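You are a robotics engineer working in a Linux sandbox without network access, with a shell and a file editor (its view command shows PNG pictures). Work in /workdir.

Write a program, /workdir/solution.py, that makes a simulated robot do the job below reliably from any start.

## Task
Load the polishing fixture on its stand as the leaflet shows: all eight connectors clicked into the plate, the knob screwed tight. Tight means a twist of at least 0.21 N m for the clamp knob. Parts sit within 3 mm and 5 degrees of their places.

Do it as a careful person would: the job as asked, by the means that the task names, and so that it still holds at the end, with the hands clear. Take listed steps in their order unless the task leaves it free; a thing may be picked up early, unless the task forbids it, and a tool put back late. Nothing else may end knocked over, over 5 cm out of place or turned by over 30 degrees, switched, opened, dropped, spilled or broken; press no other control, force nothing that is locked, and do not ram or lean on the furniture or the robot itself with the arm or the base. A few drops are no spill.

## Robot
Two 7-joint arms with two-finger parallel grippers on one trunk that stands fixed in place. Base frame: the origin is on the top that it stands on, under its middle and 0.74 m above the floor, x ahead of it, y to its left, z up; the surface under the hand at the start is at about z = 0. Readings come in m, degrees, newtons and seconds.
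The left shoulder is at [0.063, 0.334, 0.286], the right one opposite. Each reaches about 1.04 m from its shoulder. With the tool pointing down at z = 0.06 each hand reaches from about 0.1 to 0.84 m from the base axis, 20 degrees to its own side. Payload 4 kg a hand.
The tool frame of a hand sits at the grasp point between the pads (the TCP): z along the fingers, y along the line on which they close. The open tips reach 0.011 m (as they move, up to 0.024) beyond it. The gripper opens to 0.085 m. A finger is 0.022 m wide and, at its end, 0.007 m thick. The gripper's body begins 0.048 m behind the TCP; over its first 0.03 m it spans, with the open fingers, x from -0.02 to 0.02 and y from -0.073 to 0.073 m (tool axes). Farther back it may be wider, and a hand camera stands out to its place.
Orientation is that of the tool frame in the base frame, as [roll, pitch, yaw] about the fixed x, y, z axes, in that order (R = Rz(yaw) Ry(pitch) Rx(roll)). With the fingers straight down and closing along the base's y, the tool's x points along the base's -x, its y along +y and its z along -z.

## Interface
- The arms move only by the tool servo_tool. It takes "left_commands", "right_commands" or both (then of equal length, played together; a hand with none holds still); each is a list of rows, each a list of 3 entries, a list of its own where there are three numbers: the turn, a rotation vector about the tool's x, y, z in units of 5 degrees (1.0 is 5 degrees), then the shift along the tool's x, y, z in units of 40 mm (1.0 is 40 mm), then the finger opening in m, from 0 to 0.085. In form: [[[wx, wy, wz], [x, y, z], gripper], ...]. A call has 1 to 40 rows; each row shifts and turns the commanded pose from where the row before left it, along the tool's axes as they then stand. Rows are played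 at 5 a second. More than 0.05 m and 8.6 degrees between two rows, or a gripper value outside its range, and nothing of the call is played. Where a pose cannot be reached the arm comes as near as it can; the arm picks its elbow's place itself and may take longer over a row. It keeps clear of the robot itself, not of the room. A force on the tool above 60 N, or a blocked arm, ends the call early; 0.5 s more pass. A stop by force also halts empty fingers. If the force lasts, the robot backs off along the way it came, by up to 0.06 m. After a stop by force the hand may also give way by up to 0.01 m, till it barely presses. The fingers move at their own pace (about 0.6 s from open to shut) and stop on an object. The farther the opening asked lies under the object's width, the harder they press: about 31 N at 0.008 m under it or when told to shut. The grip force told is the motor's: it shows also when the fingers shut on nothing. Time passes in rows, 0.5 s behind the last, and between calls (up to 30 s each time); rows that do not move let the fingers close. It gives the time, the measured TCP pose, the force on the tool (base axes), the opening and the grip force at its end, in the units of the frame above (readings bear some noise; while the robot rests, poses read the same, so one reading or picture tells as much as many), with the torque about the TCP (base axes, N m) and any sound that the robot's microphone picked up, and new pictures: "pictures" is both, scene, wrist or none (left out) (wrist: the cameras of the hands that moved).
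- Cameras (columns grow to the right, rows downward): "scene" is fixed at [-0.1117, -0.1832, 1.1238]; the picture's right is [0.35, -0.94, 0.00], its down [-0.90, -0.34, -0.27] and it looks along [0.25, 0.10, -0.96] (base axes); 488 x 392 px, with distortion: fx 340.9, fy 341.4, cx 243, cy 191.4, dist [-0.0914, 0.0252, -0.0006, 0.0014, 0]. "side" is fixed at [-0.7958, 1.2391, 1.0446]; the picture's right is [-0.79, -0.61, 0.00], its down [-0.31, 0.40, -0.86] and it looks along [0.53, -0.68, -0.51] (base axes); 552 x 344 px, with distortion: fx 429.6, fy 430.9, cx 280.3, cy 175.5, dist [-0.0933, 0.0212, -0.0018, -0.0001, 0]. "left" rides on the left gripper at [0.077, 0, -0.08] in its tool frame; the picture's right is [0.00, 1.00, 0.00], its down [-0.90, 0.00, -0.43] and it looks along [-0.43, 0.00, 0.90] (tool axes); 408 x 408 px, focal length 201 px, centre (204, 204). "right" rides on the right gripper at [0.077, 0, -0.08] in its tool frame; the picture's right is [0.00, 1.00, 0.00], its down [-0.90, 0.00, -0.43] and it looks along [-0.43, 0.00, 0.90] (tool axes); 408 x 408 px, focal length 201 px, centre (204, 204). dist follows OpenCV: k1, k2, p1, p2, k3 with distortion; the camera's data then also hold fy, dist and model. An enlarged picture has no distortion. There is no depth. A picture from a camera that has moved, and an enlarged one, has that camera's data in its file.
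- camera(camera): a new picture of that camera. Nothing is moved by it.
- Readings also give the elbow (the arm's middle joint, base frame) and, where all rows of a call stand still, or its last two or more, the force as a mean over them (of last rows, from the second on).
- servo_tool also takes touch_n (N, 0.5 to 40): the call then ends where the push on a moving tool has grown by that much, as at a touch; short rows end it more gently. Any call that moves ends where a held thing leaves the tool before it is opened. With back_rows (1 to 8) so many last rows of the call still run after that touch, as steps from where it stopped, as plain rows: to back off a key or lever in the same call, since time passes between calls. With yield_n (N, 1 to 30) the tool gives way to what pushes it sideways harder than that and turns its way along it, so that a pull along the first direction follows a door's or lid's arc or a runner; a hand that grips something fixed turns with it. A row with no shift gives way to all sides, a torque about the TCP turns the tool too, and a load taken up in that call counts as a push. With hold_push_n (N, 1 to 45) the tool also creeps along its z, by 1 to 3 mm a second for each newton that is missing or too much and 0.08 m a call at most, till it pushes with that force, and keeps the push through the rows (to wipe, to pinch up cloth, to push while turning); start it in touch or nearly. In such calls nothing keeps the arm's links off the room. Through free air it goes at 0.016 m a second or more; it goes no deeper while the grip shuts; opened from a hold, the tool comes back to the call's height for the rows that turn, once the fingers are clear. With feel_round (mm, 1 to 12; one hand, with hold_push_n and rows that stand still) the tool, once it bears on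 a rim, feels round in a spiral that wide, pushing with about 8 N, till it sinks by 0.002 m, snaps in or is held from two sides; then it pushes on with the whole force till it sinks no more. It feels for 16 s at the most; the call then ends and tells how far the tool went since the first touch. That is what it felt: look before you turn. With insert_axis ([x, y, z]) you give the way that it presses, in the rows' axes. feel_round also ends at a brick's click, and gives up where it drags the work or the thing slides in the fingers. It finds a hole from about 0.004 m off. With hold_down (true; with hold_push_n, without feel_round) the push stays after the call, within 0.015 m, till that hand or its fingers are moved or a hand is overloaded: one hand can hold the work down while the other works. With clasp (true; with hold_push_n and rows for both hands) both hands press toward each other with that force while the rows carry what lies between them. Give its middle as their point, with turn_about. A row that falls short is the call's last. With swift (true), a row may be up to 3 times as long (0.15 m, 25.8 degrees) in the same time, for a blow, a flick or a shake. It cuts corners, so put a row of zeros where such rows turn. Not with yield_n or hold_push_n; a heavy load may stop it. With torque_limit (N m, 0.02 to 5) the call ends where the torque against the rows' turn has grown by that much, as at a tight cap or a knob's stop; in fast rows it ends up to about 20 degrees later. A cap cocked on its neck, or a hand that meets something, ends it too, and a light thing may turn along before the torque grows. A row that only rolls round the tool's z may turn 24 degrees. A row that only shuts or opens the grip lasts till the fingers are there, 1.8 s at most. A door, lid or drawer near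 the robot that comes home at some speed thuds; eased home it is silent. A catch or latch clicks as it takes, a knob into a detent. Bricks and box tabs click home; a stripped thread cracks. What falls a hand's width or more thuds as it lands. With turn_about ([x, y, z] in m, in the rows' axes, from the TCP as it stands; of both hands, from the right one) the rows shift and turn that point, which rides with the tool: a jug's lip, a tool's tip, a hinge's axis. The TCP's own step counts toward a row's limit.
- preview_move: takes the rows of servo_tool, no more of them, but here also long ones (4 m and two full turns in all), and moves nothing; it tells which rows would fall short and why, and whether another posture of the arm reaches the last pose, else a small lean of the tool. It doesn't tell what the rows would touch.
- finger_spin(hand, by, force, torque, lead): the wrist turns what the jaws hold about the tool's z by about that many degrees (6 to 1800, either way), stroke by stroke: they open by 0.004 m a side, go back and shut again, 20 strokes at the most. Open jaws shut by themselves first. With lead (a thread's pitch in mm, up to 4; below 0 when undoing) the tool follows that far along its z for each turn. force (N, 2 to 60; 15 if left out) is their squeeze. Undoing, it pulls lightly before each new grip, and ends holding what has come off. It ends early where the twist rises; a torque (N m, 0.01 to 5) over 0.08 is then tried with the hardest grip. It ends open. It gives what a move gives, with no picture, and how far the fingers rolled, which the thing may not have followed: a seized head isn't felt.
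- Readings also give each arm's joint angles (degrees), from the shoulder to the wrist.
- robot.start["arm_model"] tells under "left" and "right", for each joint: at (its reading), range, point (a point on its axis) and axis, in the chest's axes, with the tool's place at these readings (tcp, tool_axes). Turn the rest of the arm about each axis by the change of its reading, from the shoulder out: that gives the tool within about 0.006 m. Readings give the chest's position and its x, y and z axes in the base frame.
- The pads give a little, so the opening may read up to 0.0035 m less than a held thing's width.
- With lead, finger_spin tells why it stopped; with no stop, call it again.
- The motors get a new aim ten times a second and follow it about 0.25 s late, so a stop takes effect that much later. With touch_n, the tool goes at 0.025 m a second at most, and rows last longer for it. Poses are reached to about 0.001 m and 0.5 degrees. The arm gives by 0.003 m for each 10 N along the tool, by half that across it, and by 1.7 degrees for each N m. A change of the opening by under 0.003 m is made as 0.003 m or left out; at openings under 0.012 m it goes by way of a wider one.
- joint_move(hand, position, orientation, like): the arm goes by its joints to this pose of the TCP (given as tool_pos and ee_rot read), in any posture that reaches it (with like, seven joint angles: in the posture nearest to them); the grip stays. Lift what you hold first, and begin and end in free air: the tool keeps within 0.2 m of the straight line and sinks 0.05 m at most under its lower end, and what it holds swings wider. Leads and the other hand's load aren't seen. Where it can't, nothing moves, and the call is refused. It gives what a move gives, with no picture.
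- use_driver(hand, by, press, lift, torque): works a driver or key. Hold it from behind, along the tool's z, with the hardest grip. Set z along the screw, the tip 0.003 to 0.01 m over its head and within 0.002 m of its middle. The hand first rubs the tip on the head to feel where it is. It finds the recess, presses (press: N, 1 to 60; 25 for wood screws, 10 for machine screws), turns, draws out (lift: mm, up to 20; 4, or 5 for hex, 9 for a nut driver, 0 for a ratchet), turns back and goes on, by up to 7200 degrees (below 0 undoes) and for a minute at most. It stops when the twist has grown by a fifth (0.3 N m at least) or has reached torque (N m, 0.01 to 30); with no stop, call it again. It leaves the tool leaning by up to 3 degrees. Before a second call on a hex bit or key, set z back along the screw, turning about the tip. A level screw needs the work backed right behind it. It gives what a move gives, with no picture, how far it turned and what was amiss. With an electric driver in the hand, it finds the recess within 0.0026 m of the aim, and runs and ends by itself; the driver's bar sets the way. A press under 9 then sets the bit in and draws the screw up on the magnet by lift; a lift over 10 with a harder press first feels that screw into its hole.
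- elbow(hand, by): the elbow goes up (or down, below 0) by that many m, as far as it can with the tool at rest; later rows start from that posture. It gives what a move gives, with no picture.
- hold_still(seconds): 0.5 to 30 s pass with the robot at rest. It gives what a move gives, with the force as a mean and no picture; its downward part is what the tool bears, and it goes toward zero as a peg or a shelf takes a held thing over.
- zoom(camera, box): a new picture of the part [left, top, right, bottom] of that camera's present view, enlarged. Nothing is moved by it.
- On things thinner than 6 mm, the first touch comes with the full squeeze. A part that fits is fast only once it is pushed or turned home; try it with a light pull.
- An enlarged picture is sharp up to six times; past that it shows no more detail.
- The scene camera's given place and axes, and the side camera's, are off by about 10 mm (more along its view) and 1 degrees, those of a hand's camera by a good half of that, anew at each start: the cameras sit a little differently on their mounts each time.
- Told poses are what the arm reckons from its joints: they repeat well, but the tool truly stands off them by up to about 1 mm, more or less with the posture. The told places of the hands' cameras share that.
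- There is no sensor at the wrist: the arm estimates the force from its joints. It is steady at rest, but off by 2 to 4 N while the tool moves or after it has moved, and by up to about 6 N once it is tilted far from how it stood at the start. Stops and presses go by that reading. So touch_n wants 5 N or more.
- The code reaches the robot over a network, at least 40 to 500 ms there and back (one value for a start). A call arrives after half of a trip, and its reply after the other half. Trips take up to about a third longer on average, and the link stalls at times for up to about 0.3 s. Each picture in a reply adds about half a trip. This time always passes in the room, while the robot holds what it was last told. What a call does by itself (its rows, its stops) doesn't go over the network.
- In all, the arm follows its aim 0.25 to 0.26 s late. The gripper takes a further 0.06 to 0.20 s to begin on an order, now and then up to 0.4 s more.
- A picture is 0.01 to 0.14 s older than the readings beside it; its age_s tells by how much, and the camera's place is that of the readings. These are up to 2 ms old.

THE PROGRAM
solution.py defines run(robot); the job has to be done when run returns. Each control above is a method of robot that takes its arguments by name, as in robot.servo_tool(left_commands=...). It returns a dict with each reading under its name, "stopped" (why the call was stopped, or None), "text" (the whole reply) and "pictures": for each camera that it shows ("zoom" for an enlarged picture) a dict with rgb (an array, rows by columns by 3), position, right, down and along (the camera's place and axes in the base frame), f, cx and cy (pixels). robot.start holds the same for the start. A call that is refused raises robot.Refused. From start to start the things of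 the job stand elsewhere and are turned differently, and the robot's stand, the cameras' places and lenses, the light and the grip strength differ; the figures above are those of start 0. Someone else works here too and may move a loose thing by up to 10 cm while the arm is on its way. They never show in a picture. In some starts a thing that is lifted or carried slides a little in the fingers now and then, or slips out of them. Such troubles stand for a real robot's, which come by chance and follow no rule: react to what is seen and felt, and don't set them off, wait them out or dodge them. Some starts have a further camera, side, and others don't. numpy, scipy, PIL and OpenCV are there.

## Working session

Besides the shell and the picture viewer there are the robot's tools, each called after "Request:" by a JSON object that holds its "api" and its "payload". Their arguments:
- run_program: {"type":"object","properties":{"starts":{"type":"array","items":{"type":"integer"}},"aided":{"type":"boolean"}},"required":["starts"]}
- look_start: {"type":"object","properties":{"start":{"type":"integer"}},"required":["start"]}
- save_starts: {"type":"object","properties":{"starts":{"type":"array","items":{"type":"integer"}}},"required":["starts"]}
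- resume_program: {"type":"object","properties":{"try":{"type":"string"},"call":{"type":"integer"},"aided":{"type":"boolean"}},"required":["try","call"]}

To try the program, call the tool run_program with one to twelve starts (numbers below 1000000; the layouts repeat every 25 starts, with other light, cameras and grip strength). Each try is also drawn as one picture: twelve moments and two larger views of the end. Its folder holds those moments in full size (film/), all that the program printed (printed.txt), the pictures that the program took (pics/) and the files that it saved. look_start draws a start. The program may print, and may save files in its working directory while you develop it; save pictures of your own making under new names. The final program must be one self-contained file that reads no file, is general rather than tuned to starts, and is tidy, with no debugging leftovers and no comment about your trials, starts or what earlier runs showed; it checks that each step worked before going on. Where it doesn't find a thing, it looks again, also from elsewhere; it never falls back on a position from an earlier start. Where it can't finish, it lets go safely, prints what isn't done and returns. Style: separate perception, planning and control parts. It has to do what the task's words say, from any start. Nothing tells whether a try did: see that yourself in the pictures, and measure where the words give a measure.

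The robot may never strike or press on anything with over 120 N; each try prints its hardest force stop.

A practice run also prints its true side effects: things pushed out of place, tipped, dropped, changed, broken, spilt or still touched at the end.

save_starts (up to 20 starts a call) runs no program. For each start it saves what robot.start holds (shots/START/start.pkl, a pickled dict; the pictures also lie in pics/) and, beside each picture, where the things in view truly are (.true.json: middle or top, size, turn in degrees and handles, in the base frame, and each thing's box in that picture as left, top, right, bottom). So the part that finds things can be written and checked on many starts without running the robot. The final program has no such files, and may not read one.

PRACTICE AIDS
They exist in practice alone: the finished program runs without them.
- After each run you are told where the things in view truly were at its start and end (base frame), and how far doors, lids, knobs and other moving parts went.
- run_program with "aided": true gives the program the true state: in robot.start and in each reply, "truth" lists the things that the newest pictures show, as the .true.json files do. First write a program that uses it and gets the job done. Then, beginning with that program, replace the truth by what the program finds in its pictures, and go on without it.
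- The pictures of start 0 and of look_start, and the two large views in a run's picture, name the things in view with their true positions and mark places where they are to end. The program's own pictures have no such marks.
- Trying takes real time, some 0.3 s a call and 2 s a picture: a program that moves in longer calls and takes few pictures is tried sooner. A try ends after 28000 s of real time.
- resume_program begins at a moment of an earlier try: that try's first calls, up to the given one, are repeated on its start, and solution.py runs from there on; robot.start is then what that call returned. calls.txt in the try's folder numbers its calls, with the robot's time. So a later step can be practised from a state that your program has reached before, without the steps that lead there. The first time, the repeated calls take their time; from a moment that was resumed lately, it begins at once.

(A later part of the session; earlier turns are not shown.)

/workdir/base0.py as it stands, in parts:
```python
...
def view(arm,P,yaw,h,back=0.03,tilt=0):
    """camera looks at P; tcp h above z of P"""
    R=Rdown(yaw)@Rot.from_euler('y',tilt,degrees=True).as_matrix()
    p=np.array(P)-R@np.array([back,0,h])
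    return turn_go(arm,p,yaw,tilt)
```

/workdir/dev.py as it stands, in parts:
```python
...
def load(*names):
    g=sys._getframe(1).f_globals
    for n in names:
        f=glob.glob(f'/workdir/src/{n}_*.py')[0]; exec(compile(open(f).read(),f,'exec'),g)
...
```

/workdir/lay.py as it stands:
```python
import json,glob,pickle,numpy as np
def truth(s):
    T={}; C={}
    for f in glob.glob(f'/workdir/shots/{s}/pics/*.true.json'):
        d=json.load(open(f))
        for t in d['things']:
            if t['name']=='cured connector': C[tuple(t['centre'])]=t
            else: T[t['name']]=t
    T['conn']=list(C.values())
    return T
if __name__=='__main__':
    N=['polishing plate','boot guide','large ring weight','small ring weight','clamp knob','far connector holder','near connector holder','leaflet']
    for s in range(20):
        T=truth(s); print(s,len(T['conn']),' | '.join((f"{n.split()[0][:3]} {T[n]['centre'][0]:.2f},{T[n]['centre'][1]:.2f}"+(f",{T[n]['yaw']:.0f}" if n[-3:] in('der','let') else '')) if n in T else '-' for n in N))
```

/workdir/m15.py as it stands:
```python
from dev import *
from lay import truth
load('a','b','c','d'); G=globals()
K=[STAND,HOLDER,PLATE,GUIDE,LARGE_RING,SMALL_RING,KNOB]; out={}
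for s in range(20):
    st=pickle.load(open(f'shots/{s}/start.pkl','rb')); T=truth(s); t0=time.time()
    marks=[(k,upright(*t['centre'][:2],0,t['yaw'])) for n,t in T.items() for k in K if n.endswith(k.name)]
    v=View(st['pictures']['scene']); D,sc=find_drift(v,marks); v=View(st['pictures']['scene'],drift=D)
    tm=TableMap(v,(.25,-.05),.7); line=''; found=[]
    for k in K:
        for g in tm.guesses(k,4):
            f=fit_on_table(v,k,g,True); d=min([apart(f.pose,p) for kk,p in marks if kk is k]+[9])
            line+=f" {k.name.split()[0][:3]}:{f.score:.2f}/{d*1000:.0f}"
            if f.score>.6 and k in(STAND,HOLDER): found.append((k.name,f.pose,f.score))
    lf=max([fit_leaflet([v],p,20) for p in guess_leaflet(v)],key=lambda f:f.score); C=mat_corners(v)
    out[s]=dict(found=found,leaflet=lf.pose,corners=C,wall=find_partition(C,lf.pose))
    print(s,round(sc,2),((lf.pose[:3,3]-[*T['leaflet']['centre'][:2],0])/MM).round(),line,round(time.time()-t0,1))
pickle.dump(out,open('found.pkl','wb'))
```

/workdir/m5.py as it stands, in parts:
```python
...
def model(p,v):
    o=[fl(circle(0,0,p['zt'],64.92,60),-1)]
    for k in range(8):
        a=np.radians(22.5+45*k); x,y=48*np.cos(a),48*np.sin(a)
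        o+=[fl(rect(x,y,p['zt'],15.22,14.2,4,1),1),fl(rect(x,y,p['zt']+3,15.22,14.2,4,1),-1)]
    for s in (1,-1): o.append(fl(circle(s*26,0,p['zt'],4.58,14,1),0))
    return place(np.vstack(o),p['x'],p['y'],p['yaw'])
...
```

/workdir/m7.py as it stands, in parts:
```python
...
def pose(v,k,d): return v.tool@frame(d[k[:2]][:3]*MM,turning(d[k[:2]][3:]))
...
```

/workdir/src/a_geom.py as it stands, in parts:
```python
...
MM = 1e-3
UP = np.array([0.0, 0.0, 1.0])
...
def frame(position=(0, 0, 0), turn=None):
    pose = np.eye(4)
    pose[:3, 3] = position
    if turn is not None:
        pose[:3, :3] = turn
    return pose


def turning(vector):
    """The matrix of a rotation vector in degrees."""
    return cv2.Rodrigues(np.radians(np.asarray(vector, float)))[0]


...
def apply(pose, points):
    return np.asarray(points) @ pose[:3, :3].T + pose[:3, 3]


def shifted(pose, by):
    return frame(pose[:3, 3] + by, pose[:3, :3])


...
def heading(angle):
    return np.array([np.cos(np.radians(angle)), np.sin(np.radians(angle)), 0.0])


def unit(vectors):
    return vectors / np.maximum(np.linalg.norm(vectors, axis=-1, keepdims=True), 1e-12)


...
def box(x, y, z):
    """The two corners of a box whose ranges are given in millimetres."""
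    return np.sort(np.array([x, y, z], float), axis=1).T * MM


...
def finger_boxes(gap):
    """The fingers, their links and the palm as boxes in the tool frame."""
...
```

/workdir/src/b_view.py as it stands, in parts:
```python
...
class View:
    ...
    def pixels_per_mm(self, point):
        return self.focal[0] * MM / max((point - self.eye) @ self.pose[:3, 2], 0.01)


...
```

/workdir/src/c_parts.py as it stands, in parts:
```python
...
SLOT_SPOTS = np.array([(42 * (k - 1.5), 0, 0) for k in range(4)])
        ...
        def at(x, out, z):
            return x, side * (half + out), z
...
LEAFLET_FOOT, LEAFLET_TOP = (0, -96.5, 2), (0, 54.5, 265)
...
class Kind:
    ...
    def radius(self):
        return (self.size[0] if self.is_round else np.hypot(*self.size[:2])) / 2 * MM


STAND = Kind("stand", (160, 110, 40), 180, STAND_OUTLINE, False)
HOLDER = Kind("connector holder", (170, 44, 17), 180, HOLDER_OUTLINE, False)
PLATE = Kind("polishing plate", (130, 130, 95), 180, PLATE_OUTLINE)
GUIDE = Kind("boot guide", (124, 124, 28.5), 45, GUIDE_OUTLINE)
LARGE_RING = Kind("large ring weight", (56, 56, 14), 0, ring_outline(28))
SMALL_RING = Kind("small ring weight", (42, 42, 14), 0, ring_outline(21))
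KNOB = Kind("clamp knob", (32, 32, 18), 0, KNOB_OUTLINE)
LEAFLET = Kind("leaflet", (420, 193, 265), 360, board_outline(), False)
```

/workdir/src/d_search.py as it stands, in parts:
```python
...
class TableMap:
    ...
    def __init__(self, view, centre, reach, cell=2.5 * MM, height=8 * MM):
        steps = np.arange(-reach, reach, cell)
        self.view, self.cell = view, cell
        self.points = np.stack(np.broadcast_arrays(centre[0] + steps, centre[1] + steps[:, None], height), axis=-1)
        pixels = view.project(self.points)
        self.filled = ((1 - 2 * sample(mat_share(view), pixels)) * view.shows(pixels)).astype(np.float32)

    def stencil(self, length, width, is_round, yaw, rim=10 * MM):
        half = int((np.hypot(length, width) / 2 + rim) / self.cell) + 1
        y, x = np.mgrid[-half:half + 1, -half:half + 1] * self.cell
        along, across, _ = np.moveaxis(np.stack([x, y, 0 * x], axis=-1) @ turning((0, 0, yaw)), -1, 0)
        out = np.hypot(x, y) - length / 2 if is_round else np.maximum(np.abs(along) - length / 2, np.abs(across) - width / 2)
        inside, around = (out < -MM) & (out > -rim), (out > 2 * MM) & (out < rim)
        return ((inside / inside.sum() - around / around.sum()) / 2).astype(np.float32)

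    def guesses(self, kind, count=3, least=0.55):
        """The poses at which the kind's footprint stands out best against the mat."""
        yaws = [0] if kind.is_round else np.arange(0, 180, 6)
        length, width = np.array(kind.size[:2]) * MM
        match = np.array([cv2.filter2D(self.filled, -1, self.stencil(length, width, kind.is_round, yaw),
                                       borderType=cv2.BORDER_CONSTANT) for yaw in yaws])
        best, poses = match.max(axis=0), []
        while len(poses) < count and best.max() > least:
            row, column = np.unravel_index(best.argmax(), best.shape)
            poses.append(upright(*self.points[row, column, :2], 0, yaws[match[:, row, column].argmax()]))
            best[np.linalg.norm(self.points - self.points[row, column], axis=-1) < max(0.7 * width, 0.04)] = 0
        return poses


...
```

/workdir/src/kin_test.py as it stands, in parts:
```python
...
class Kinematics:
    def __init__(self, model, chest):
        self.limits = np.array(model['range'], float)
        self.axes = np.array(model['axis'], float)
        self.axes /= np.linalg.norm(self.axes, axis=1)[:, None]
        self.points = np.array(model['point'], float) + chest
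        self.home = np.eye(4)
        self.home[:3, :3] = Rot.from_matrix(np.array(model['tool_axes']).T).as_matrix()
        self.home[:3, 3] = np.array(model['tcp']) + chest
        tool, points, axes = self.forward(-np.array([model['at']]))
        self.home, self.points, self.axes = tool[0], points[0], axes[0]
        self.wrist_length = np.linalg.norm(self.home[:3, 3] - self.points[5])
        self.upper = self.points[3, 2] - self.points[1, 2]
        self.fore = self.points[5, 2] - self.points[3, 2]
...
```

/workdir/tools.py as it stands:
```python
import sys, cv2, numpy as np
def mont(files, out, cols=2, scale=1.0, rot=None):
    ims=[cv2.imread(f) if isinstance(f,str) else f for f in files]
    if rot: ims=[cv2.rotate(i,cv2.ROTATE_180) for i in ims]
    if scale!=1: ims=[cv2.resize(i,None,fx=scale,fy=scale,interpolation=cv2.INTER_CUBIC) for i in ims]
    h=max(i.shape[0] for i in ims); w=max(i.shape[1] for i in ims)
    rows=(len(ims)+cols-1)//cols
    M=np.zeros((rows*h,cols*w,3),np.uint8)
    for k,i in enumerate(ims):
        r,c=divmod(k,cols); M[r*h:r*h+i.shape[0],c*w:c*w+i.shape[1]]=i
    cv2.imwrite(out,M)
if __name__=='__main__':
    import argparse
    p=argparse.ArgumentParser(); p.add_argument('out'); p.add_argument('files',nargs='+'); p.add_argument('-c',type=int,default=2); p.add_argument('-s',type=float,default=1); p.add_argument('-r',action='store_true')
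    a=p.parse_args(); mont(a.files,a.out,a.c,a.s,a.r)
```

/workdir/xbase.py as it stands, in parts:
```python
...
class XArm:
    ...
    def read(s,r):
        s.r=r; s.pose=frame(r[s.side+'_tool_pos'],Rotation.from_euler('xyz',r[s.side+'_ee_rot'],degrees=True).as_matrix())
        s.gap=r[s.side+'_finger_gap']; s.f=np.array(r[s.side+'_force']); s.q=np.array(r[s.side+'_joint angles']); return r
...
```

View /workdir/v/a.png

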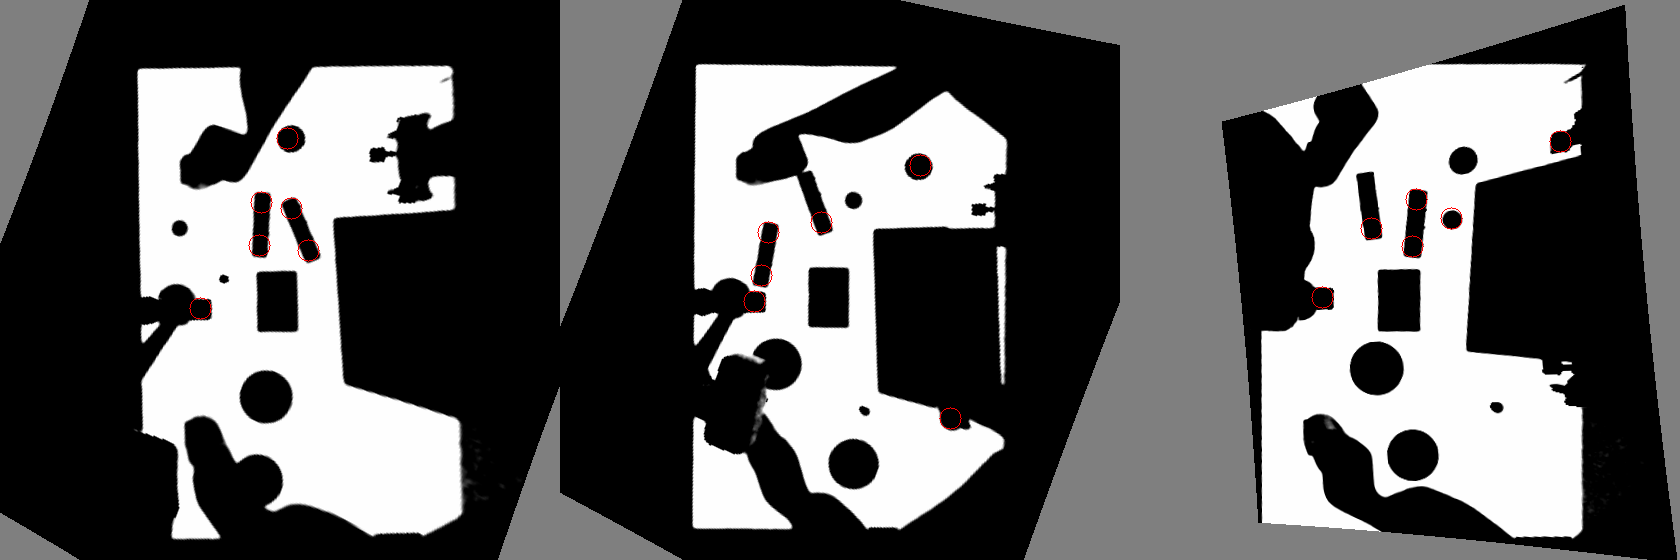

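```bash
cd /workdir; python3 - <<'E'
s=open('src/d_search.py').read()
a=s.index("    def stencil("); b=s.index("    def guesses(")
s=s[:a]+'''    def stencil(self, length, width, is_round, yaw, band=12 * MM):
        half = int((np.hypot(length, width) / 2 + self.slack + band) / self.cell) + 1
        y, x = np.mgrid[-half:half + 1, -half:half + 1] * self.cell
        along, across, _ = np.moveaxis(np.stack([x, y, 0 * x], axis=-1) @ turning((0, 0, yaw)), -1, 0)
        out = np.hypot(x, y) - length / 2 if is_round else np.maximum(np.abs(along) - length / 2, np.abs(across) - width / 2)
        inside = np.clip(-out / self.slack, 0, 1) * (out > -band)
        around = np.clip(out / self.slack - 0.3, 0, 1) * (out < self.slack + band)
        return ((inside / inside.sum() - around / around.sum()) / 2).astype(np.float32)

'''+s[b:]
s=s.replace("        self.view, self.cell = view, cell\n","        self.cell, self.slack = cell, (1.5 + 1.2 / view.pixels_per_mm(np.append(centre, 0))) * MM\n")
s=s.replace("def guesses(self, kind, count=3, least=0.55)","def guesses(self, kind, count=3, least=0.6)")
open('src/d_search.py','w').write(s)
E
python3 m15.py | cut -c1-260 | sed -E 's/ [a-z]{3}:0\.[0-4][0-9]\/[0-9]{2,4}//g'
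cat > src/f_arm.py <<'E'


# ======================================================================================================
# Planning
# ======================================================================================================

TWISTS = np.array([0, -20, 20, -45, 45, -70, 70, -100, 100])
JOINT_SPEED = 20.0
FAR = 0.03


def rotations(axis, angles):
    cross = np.cross(np.eye(3), axis)
    angles = np.radians(angles)[..., None, None]
    return np.eye(3) + np.sin(angles) * cross + (1 - np.cos(angles)) * (cross @ cross)


class Kinematics:
    """An arm's joints, built from the model that the robot tells; it stands straight up with all joints at zero."""

    def __init__(self, model, chest):
        self.limits = np.array(model["range"], float)
        self.axes, self.points = unit(np.array(model["axis"], float)), apply(chest, model["point"])
        self.home = chest @ frame(model["tcp"], Rotation.from_matrix(np.transpose(model["tool_axes"])).as_matrix())
        self.axes = self.axes @ chest[:3, :3].T
        (self.home,), (self.points,), (self.axes,) = self.forward(-np.array([model["at"]]))
        self.shoulder = self.points[1]
        self.upper, self.fore = np.diff(self.points[[1, 3, 5], 2])
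        self.hand = np.linalg.norm(self.home[:3, 3] - self.points[5])

    def forward(self, joints, count=7):
        """The tool's poses and the joints' points and axes, with the first count joints turned."""
        turn, shift = np.tile(np.eye(3), (len(joints), 1, 1)), np.zeros((len(joints), 3))
        points, axes = np.zeros((2, len(joints), 7, 3))
        for k in range(7):
            points[:, k], axes[:, k] = turn @ self.points[k] + shift, turn @ self.axes[k]
            if k < count:
                turn = turn @ rotations(self.axes[k], joints[:, k])
                shift = points[:, k] - turn @ self.points[k]
        tools = np.tile(np.eye(4), (len(joints), 1, 1))
        tools[:, :3, :3], tools[:, :3, 3] = turn @ self.home[:3, :3], turn @ self.home[:3, 3] + shift
        return tools, points, axes

    def solve(self, tools, twists):
        """The joint angles that reach the tools' poses with the third joint at twists; nan where there are none."""
        wrists = tools[:, :3, 3] - self.hand * tools[:, :3, 2]
        x, y, z = (wrists - self.shoulder).T
        sign = np.sign(self.axes[:, 2])
        bend = np.arccos(np.clip((x * x + y * y + z * z - self.upper ** 2 - self.fore ** 2) / (2 * self.upper * self.fore), -1, 0.995))
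        swing = np.radians(twists) * sign[2]
        ahead, aside = self.fore * np.sin(bend) * (np.cos(swing), np.sin(swing))
        level = np.sqrt(np.maximum(x * x + y * y - aside ** 2, 1e-6))
        joints = np.zeros((len(tools), 7))
        joints[:, :4] = np.degrees([sign[0] * (np.arctan2(y, x) - np.arctan2(aside, level)),
                                    np.arctan2(level, z) - np.arctan2(ahead, self.upper + self.fore * np.cos(bend)),
                                    np.radians(twists), bend]).T
        for _ in range(3):
            _, points, axes = self.forward(joints, 4)
            slopes = np.cross(axes[:, [0, 1, 3]], points[:, 5:6] - points[:, [0, 1, 3]])
            step = np.linalg.solve(slopes @ slopes.transpose(0, 2, 1) + 1e-6 * np.eye(3), slopes @ (wrists - points[:, 5])[..., None])
            joints[:, [0, 1, 3]] += np.clip(np.degrees(step[..., 0]), -15, 15)
        straight, points, _ = self.forward(joints, 4)
        rest = self.home[:3, :3] @ straight[:, :3, :3].transpose(0, 2, 1) @ tools[:, :3, :3] @ self.home[:3, :3].T
        joints[:, 4:] = np.degrees([sign[4] * np.arctan2(rest[:, 1, 2], rest[:, 0, 2]), np.arccos(np.clip(rest[:, 2, 2], -1, 1)),
                                    sign[6] * np.arctan2(rest[:, 2, 1], -rest[:, 2, 0])]).T
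        joints[np.linalg.norm(wrists - points[:, 5], axis=1) > MM] = np.nan
        return joints

    def postures(self, tools):
        """For each pose, the joint angles of each twist with the wrist bent either way."""
        joints = self.solve(np.repeat(tools, len(TWISTS), axis=0), np.tile(TWISTS, len(tools))).reshape(len(tools), -1, 7)
        flipped = joints * (1, 1, 1, 1, 1, -1, 1) + (0, 0, 0, 0, 180, 0, 180)
        return (np.concatenate([joints, flipped], axis=1) + 180) % 360 - 180

    def strain(self, joints):
        """What a posture costs for being near a joint's end or a straight wrist or elbow; inf if it is too near."""
        room = np.minimum(joints - self.limits[:, 0], self.limits[:, 1] - joints) / (6, 6, 6, 2.5, 6, 4, 8)
        room = np.concatenate([room, np.abs(joints[..., [3, 5]]) / (18, 11)], axis=-1)
        cost = 6 * np.sum(np.clip(1.5 - room / 2, 0, 1) ** 2, axis=-1) + np.abs(joints[..., 2]) / 45
        return np.where(np.all(room > 1, axis=-1), cost, np.inf)


def balls(points, radius):
    """Obstacles are balls: rows of x, y, z and radius. These are given in millimetres."""
    points = np.reshape(points, (-1, 3))
    return np.column_stack([points, np.broadcast_to(radius, len(points))]) * MM


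def rod_balls(start, end, radius):
    return balls(np.linspace(start, end, int(np.linalg.norm(np.subtract(end, start)) / (0.7 * np.min(radius))) + 2), radius)


def sheet_balls(corner, one, other, radius):
    """A parallelogram from its corner along two sides."""
    steps = [np.linspace(0, 1, int(np.linalg.norm(side) / (1.4 * radius)) + 2) for side in (one, other)]
    return balls([np.add(corner, np.multiply(a, one) + np.multiply(b, other)) for a, b in itertools.product(*steps)], radius)


def disc_balls(radius, height, size):
    rings = np.linspace(0, radius - 0.75 * size, int(radius / size / 1.3) + 1)
    return balls([ring * heading(angle) + height * UP for ring in rings
                  for angle in np.linspace(0, 360, int(5 * ring / size) + 1, endpoint=False)], size)


def moved_balls(pose, group, grow=0.0):
    return np.column_stack([apply(pose, group[:, :3]), group[:, 3] + grow])


def leaflet_balls():
    side, back = np.array([205.0, 0, 0]), np.array([0, 90.0, 0])
    foot, top = np.add(LEAFLET_FOOT, (0, 6, -3)), np.add(LEAFLET_TOP, (0, 4, -5))
    cheeks = [rod_balls(sign * side + foot + share * (top - foot), sign * side + back + share * (top - back), 13)[::2]
              for sign in (-1, 1) for share in np.linspace(0, 0.9, 12)]
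    return np.vstack([sheet_balls(foot - side, 2 * side, top - foot, 13), sheet_balls(back - 0.9 * side, 1.8 * side, top - back - 20 * UP, 28), *cheeks])


BODIES = {
    STAND: np.vstack([sheet_balls((-73, -48, -2), (146, 0, 0), (0, 96, 0), 12), disc_balls(39, 23, 10), balls([(-26, 0, 35), (26, 0, 35)], 6)]),
    HOLDER: np.vstack([sheet_balls((-79, -16, 0), (158, 0, 0), (0, 32, 0), 9), balls(SLOT_SPOTS + 8 * UP, 11)]),
    PLATE: np.vstack([disc_balls(65, 5, 8), balls((0, 0, 18), 14), rod_balls((0, 0, 30), (0, 0, 78), 6.5), rod_balls((0, 0, 84), (0, 0, 91), 4.7)]),
    GUIDE: np.vstack([disc_balls(62, -1, 7), balls([(0, 0, 10), (0, 0, 14)], 16)]),
    LARGE_RING: disc_balls(28, 6, 9),
    SMALL_RING: disc_balls(21, 6, 9),
    KNOB: balls((0, 0, 5), 17),
    CONNECTOR: np.vstack([rod_balls((0, 0, 4), (0, 0, 21), 5.8), rod_balls((0, 0, 27), (0, 0, 40), 4), rod_balls((0, 0, 44), (0, 0, 53), 2.8)]),
    LEAFLET: leaflet_balls(),
}
PARTITION = sheet_balls((-900, 25, 0), (1800, 0, 0), (0, 0, 320), 45)
MAST = np.vstack([disc_balls(52, 25, 25), sheet_balls((-95, -10, 80), (130, 0, 0), (0, 20, 0), 28),
                  rod_balls((-10, 0, 100), (-160, 0, 710), 26), rod_balls((-160, 0, 710), (-140, 0, 850), 30), balls((-130, 0, 880), 90)])
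HAND_BODY = np.array([box((-40, 40), (-40, 40), (-130, -78)), box((0, 70), (-22, 22), (-120, -86)), box((55, 108), (-24, 24), (-118, -70)),
                      box((0, 86), (-56, 56), (-175, -128)), box((-55, 0), (-30, 30), (-122, -80))])
LINK_RADII = np.array([0.055, 0.052, 0.048])


def link_ends(tools, points):
    """The ends of upper arm, forearm and wrist."""
    return np.concatenate([points[:, [1, 3, 5]], (tools[:, :3, 3] - 0.135 * tools[:, :3, 2])[:, None]], axis=1)


def hand_room(tools, gap, obstacles):
    """For each pose, the distance from the hand to the nearest obstacle, up to FAR. Each pose may have its own."""
    boxes = np.vstack([finger_boxes(gap), HAND_BODY])
    local = (obstacles[..., :3] - tools[:, None, :3, 3]) @ tools[:, :3, :3]
    radii = np.broadcast_to(obstacles[..., 3], local.shape[:2])
    outside = np.maximum(boxes[:, 0].min(axis=0) - local, local - boxes[:, 1].max(axis=0)).max(axis=-1)
    near = np.nonzero(outside < radii + FAR)
    points, least = local[near].astype(np.float32), np.inf
    for low, high in boxes.astype(np.float32):
        least = np.minimum(least, np.sum(np.square(points - np.clip(points, low, high)), axis=-1))
    room = np.full(len(tools), FAR)
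    np.minimum.at(room, near[0], np.sqrt(least) - radii[near])
    return room


def hand_height(tools, gap):
    """For each pose, the height of the hand's lowest corner."""
    boxes = np.vstack([finger_boxes(gap), HAND_BODY])
    return tools[:, 2, 3] + np.min(tools[:, 2, :3] @ boxes.mean(axis=1).T - np.abs(tools[:, 2, :3]) @ (boxes[:, 1] - boxes[:, 0]).T / 2, axis=1)


def rod_room(starts, ends, obstacles):
    """For each rod, the distance from its axis to the nearest obstacle."""
    lengths = np.linalg.norm(ends - starts, axis=1, keepdims=True)
    ways, centres = (ends - starts) / lengths, obstacles[:, :3]
    along = ways @ centres.T - np.sum(ways * starts, axis=1, keepdims=True)
    square = np.sum(centres ** 2, axis=1) - 2 * starts @ centres.T + np.sum(starts ** 2, axis=1, keepdims=True)
    nearest = np.clip(along, 0, lengths)
    return np.min(np.sqrt(np.abs(square - 2 * along * nearest + nearest ** 2)) - obstacles[:, 3], axis=1, initial=1.0)


def load_room(poses, kind, obstacles):
    """For each pose of a carried part, its distance to the nearest obstacle or the table, up to FAR."""
    local = (obstacles[:, :3] - poses[:, None, :3, 3]) @ poses[:, :3, :3]
    half = kind.size[2] * MM / 2
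    aside = np.maximum(np.hypot(local[..., 0], local[..., 1]) - kind.radius, 0)
    room = np.hypot(aside, np.maximum(np.abs(local[..., 2] - half) - half, 0)) - obstacles[:, 3]
    lowest = poses[:, 2, 3] + np.minimum(2 * half * poses[:, 2, 2], 0) - kind.radius * np.hypot(poses[:, 2, 0], poses[:, 2, 1])
    return np.minimum(room.min(axis=1, initial=FAR), lowest)


def column_balls(kinematics):
    return rod_balls(kinematics.points[0] * (1, 1, 0) / MM, kinematics.shoulder / MM, 52)


def arm_balls(kinematics, joints):
    """An arm as an obstacle to the other one."""
    tools, points, _ = kinematics.forward(np.array([joints]))
    ends = link_ends(tools, points)[0] / MM
    hand = balls([(0, 0, -110), (75, 0, -100), (55, 0, -150), (0, 45, -55), (0, -45, -55), (0, 35, -10), (0, -35, -10)], 55)
    return np.vstack([column_balls(kinematics), moved_balls(tools[0], hand), *[rod_balls(a, b, 62) for a, b in zip(ends, ends[1:])]])


class Space:
    """The room that one arm has among obstacles."""

    def __init__(self, kinematics, obstacles, floor=0.0):
        self.kinematics, self.floor = kinematics, floor
        self.others = obstacles[obstacles[:, 2] + obstacles[:, 3] > 0.1]
        self.obstacles = np.vstack([obstacles, column_balls(kinematics)])

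    def links_room(self, joints, gap):
        """The room of the links, among the obstacles and to the arm's own hand."""
        tools, points, _ = self.kinematics.forward(joints)
        ends = link_ends(tools, points)
        tall = np.vstack([self.others, column_balls(self.kinematics)])
        rooms = [rod_room(ends[:, k], ends[:, k + 1], tall if k else self.others) - LINK_RADII[k] for k in range(3)]
        upper_arm = np.linspace(ends[:, 0], ends[:, 1], 7, axis=1)
        upper_arm = np.concatenate([upper_arm, np.full((len(joints), 7, 1), LINK_RADII[0])], axis=2)
        return np.min([*rooms, hand_room(tools, gap, upper_arm), ends[..., 2].min(axis=1) - 0.06], axis=0)

    def room(self, joints, gap, load=None):
        """The room of the whole arm; load is the kind of a carried part and its pose in the tool frame."""
        tools = self.kinematics.forward(joints)[0]
        low, high = tools[:, :3, 3].min(axis=0) - 0.3, tools[:, :3, 3].max(axis=0) + 0.3
        near = self.obstacles[np.all((self.obstacles[:, :3] > low) & (self.obstacles[:, :3] < high), axis=1)]
        rooms = [self.links_room(joints, gap), hand_room(tools, gap, near), hand_height(tools, gap) - self.floor]
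        if load:
            rooms.append(load_room(tools @ load[1], load[0], near))
        return np.min(rooms, axis=0)

    def approaches(self, tools, rises, gap):
        """Postures from which the hand can come straight down by rises to the tools' poses.

        Gives their costs, inf where it can't, and the joint angles at the top: one row of them for each pose.
        """
        def raised(share):
            poses = tools.copy()
            poses[:, 2, 3] += share * rises
            return poses

        levels = np.array([self.kinematics.postures(raised(share)) for share in (0, 0.5, 1)])
        cost = self.kinematics.strain(levels).max(axis=0)
        cost[~(np.abs(np.diff(levels, axis=0)).max(axis=(0, 3)) < 40)] = np.inf
        heights = hand_height(tools, gap)
        cost[heights < self.floor - MM] = np.inf
        for index in np.flatnonzero(np.isfinite(cost).any(axis=1)):
            near = np.linalg.norm(self.obstacles[:, :2] - tools[index, :2, 3], axis=1) - self.obstacles[:, 3] < 0.22
            near &= self.obstacles[:, 2] + self.obstacles[:, 3] > heights[index]
            column = np.array([shifted(tools[index], share * rises[index] * UP) for share in (0, 0.06, 0.14, 0.26, 0.45, 0.7, 1)])
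            cost[index] += crowding(hand_room(column, gap, self.obstacles[near]).min(), 1.5 * MM, 15 * MM)
        open_ones = np.nonzero(np.isfinite(cost))
        for level in levels[[0, 2]]:
            for chunk in np.array_split(np.arange(len(open_ones[0])), len(open_ones[0]) // 500 + 1):
                where = open_ones[0][chunk], open_ones[1][chunk]
                cost[where] += crowding(self.links_room(level[where], gap), 8 * MM, FAR) / 2
        return cost, np.nan_to_num(levels[2])


def crowding(room, least, ample):
    """What it costs to have only this much room."""
    return np.where(room < least, np.inf, 12 * np.clip((ample - room) / (ample - least), 0, 1) ** 2)


def travel_time(starts, ends):
    return np.abs(ends - starts).max(axis=-1) / JOINT_SPEED
E
sed -i 's/^LEAFLET = Kind/CONNECTOR = Kind("connector", (9, 8, 55), 180, None, False)\nLEAFLET = Kind/' src/c_parts.py
python3 - <<'E'
import sys; sys.path.insert(0,'/workdir')
from dev import *
load('a','b','c','d','f')
print({k.name:len(v) for k,v in BODIES.items()},len(PARTITION),len(MAST))
st=pickle.load(open('/workdir/shots/0/start.pkl','rb')); chest=frame(st['chest position'],np.transpose(st['chest axes']))
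for side in('left','right'):
    K=Kinematics(st['arm_model'][side],chest); q=np.array([st[side+'_joint angles']]); T=K.forward(q)[0]; print(T[0,:3,3],st[side+'_tool_pos'],K.axes.round(2).tolist(),K.shoulder)
    P=K.postures(T)[0]; ok=np.isfinite(P[:,0]); print(np.abs(K.forward(P[ok])[0]-T).max(),ok.sum()); print(P[[0,1,9]],K.strain(P))
E
```

```text
0 0.81 [-1. -1.  5.]  sta:1.00/9000 con:0.38/6 con:0.65/2 pol:0.97/0 lar:1.00/0 sma:0.69/1 cla:0.50/116 cla:0.55/235 2.4
1 0.87 [-2. -1.  8.]  sta:1.00/9000 con:0.62/180 con:0.49/2 pol:0.79/0 boo:0.97/0 lar:0.99/1 sma:1.00/1 
2 0.97 [-3.  2. 10.]  sta:1.00/9000 con:0.79/1 con:0.91/0 pol:1.00/0 boo:1.00/0 lar:0.69/0 sma:1.00/1 cla:1.00/1 2.4
3 0.97 [ 0. -0.  3.]  sta:1.00/9000 con:0.98/0 con:0.96/0 pol:0.99/0 boo:0.87/1 lar:0.74/1 sma:1.00/0 cla:1.00/0 2.5
4 0.95 [ 1. -0.  1.]  sta:1.00/9000 con:0.58/1 con:0.89/140 pol:0.98/0 boo:0.93/0 lar:0.78/1 sma:0.97/1 cla:1.00/1 2.
5 0.75 [-0. -1.  2.]  sta:1.00/9000 con:0.45/2 pol:0.96/0 boo:0.82/0 lar:0.87/1 cla:1.00/0 2.4
6 0.95 [-1.  0.  3.]  sta:1.00/9000 con:0.56/2 con:0.79/115 pol:1.00/0 pol:0.50/224 boo:0.93/1 lar:0.93/0 lar:0.50/131 sma:1.00/0 cla:1.00/1 cla
7 0.81 [-1.  0.  4.]  sta:1.00/9000 con:0.93/0 con:0.64/2 pol:1.00/0 boo:0.61/1 lar:0.51/181 sma:1.00/0 sma:0.53/206 cla:1.00/1 cla:
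8 0.95 [-0. -0.  4.]  sta:0.99/9000 con:0.89/1 con:0.97/218 pol:1.00/0 boo:1.00/0 lar:0.75/1 lar:0.50/213 sma:0.69/3 cla:1.00/1 2.3
9 0.92 [-0.  0.  3.]  sta:1.00/9000 con:0.53/1 con:0.65/1 pol:1.00/0 boo:1.00/1 lar:1.00/1 sma:0.97/0 cla:1.00/0 cla:0
10 0.82 [-371.   22.    3.]  sta:1.00/9000 con:0.34/4 con:0.62/190 pol:1.00/0 boo:0.90/0 sma:0.85/0 cla:1.00/1 cla:0.27
11 0.86 [-0. -0.  2.]  sta:1.00/9000 con:0.63/1 con:0.40/3 pol:1.00/0 boo:0.96/0 lar:1.00/1 sma:0.87/1 cla:1.00/1 cla:0
12 0.86 [-0. -0.  2.]  sta:1.00/9000 con:0.37/2 con:0.58/2 pol:1.00/0 pol:0.51/271 boo:0.91/0 boo:0.50/278 sma:0.82/1 cla:1.00/2 cla
13 0.77 [0. 0. 3.]  sta:0.99/9000 con:0.29/5 con:0.53/2 boo:0.86/0 sma:1.00/0 cla:1.00/1 2.4
14 0.9 [-0. -0. -1.]  sta:1.00/9000 con:0.82/0 con:0.88/0 pol:0.96/0 boo:0.99/1 sma:0.78/1 cla:0.73/1 2.4
15 0.81 [1. 1. 2.]  sta:1.00/9000 con:0.38/3 con:0.41/2 pol:1.00/0 boo:0.82/1 lar:0.56/151 lar:1.00/0 sma:0.97/0 cla:1.00/1 cla:0.37/
16 0.79 [-0. -0.  5.]  sta:0.99/9000 con:0.29/1 con:0.80/2 pol:1.00/0 boo:0.99/0 lar:0.50/278 sma:1.00/0 cla:1.00/0 cla
17 0.71 [-1. -0.  5.]  sta:1.00/9000 con:0.39/2 con:0.60/185 pol:1.00/0 sma:0.78/0 cla:1.00/1
18 0.73 [0. 0. 2.]  sta:1.00/9000 con:0.41/5 con:0.42/1 pol:1.00/0 lar:1.00/1 sma:0.96/0 cla:1.00/1 2.3
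19 0.68 [ 1. -0.  3.]  sta:1.00/9000 con:0.34/5 con:0.45/2 pol:0.99/0 sma:0.88/1 cla:1.00/1 cla:0.53/404 2.3
{'stand': 106, 'connector holder': 60, 'polishing plate': 150, 'boot guide': 148, 'large ring weight': 19, 'small ring weight': 9, 'clamp knob': 1, 'connector': 18, 'leaflet': 674} 210 63
[0.46 0.   0.38] [0.4604, 0.0041, 0.376] [[0.0, 0.0, -1.0], [0.0, 1.0, 0.0], [0.0, 0.0, 1.0], [0.0, 1.0, -0.0], [-0.0, 0.0, 1.0], [0.0, 1.0, 0.0], [-0.0, 0.0, 1.0]] [0.06 0.34 0.29]
0.0004469130033006308 18
[[  39.02   28.85    0.     55.41    0.04   95.64  140.93]
 [  29.29   30.28  -20.     54.87   10.04   96.19  134.32]
 [  39.02   28.85    0.     55.41 -179.96  -95.64  -39.07]] [0.   0.44 0.44 1.   1.6  1.56 6.54  inf  inf  inf  inf  inf 1.   1.02 1.56 1.56  inf  inf]
[ 0.35 -0.3   0.35] [0.3512, -0.2965, 0.3462] [[0.0, 0.0, 1.0], [0.0, 1.0, 0.0], [0.0, -0.0, -1.0], [0.0, 1.0, -0.0], [0.0, -0.0, -1.0], [0.0, 1.0, -0.0], [0.0, -0.0, -1.0]] [ 0.06 -0.34  0.29]
0.0005291172001553046 14
[[  6.37  -2.34   0.   101.64  -0.03  80.69 173.66]
 [-14.59  -1.91 -20.   101.09  -0.69  80.7  174.73]
 [  6.37  -2.34   0.   101.64 179.97 -80.69  -6.34]] [inf inf inf inf inf inf inf inf inf inf inf inf inf inf inf inf inf inf]
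```

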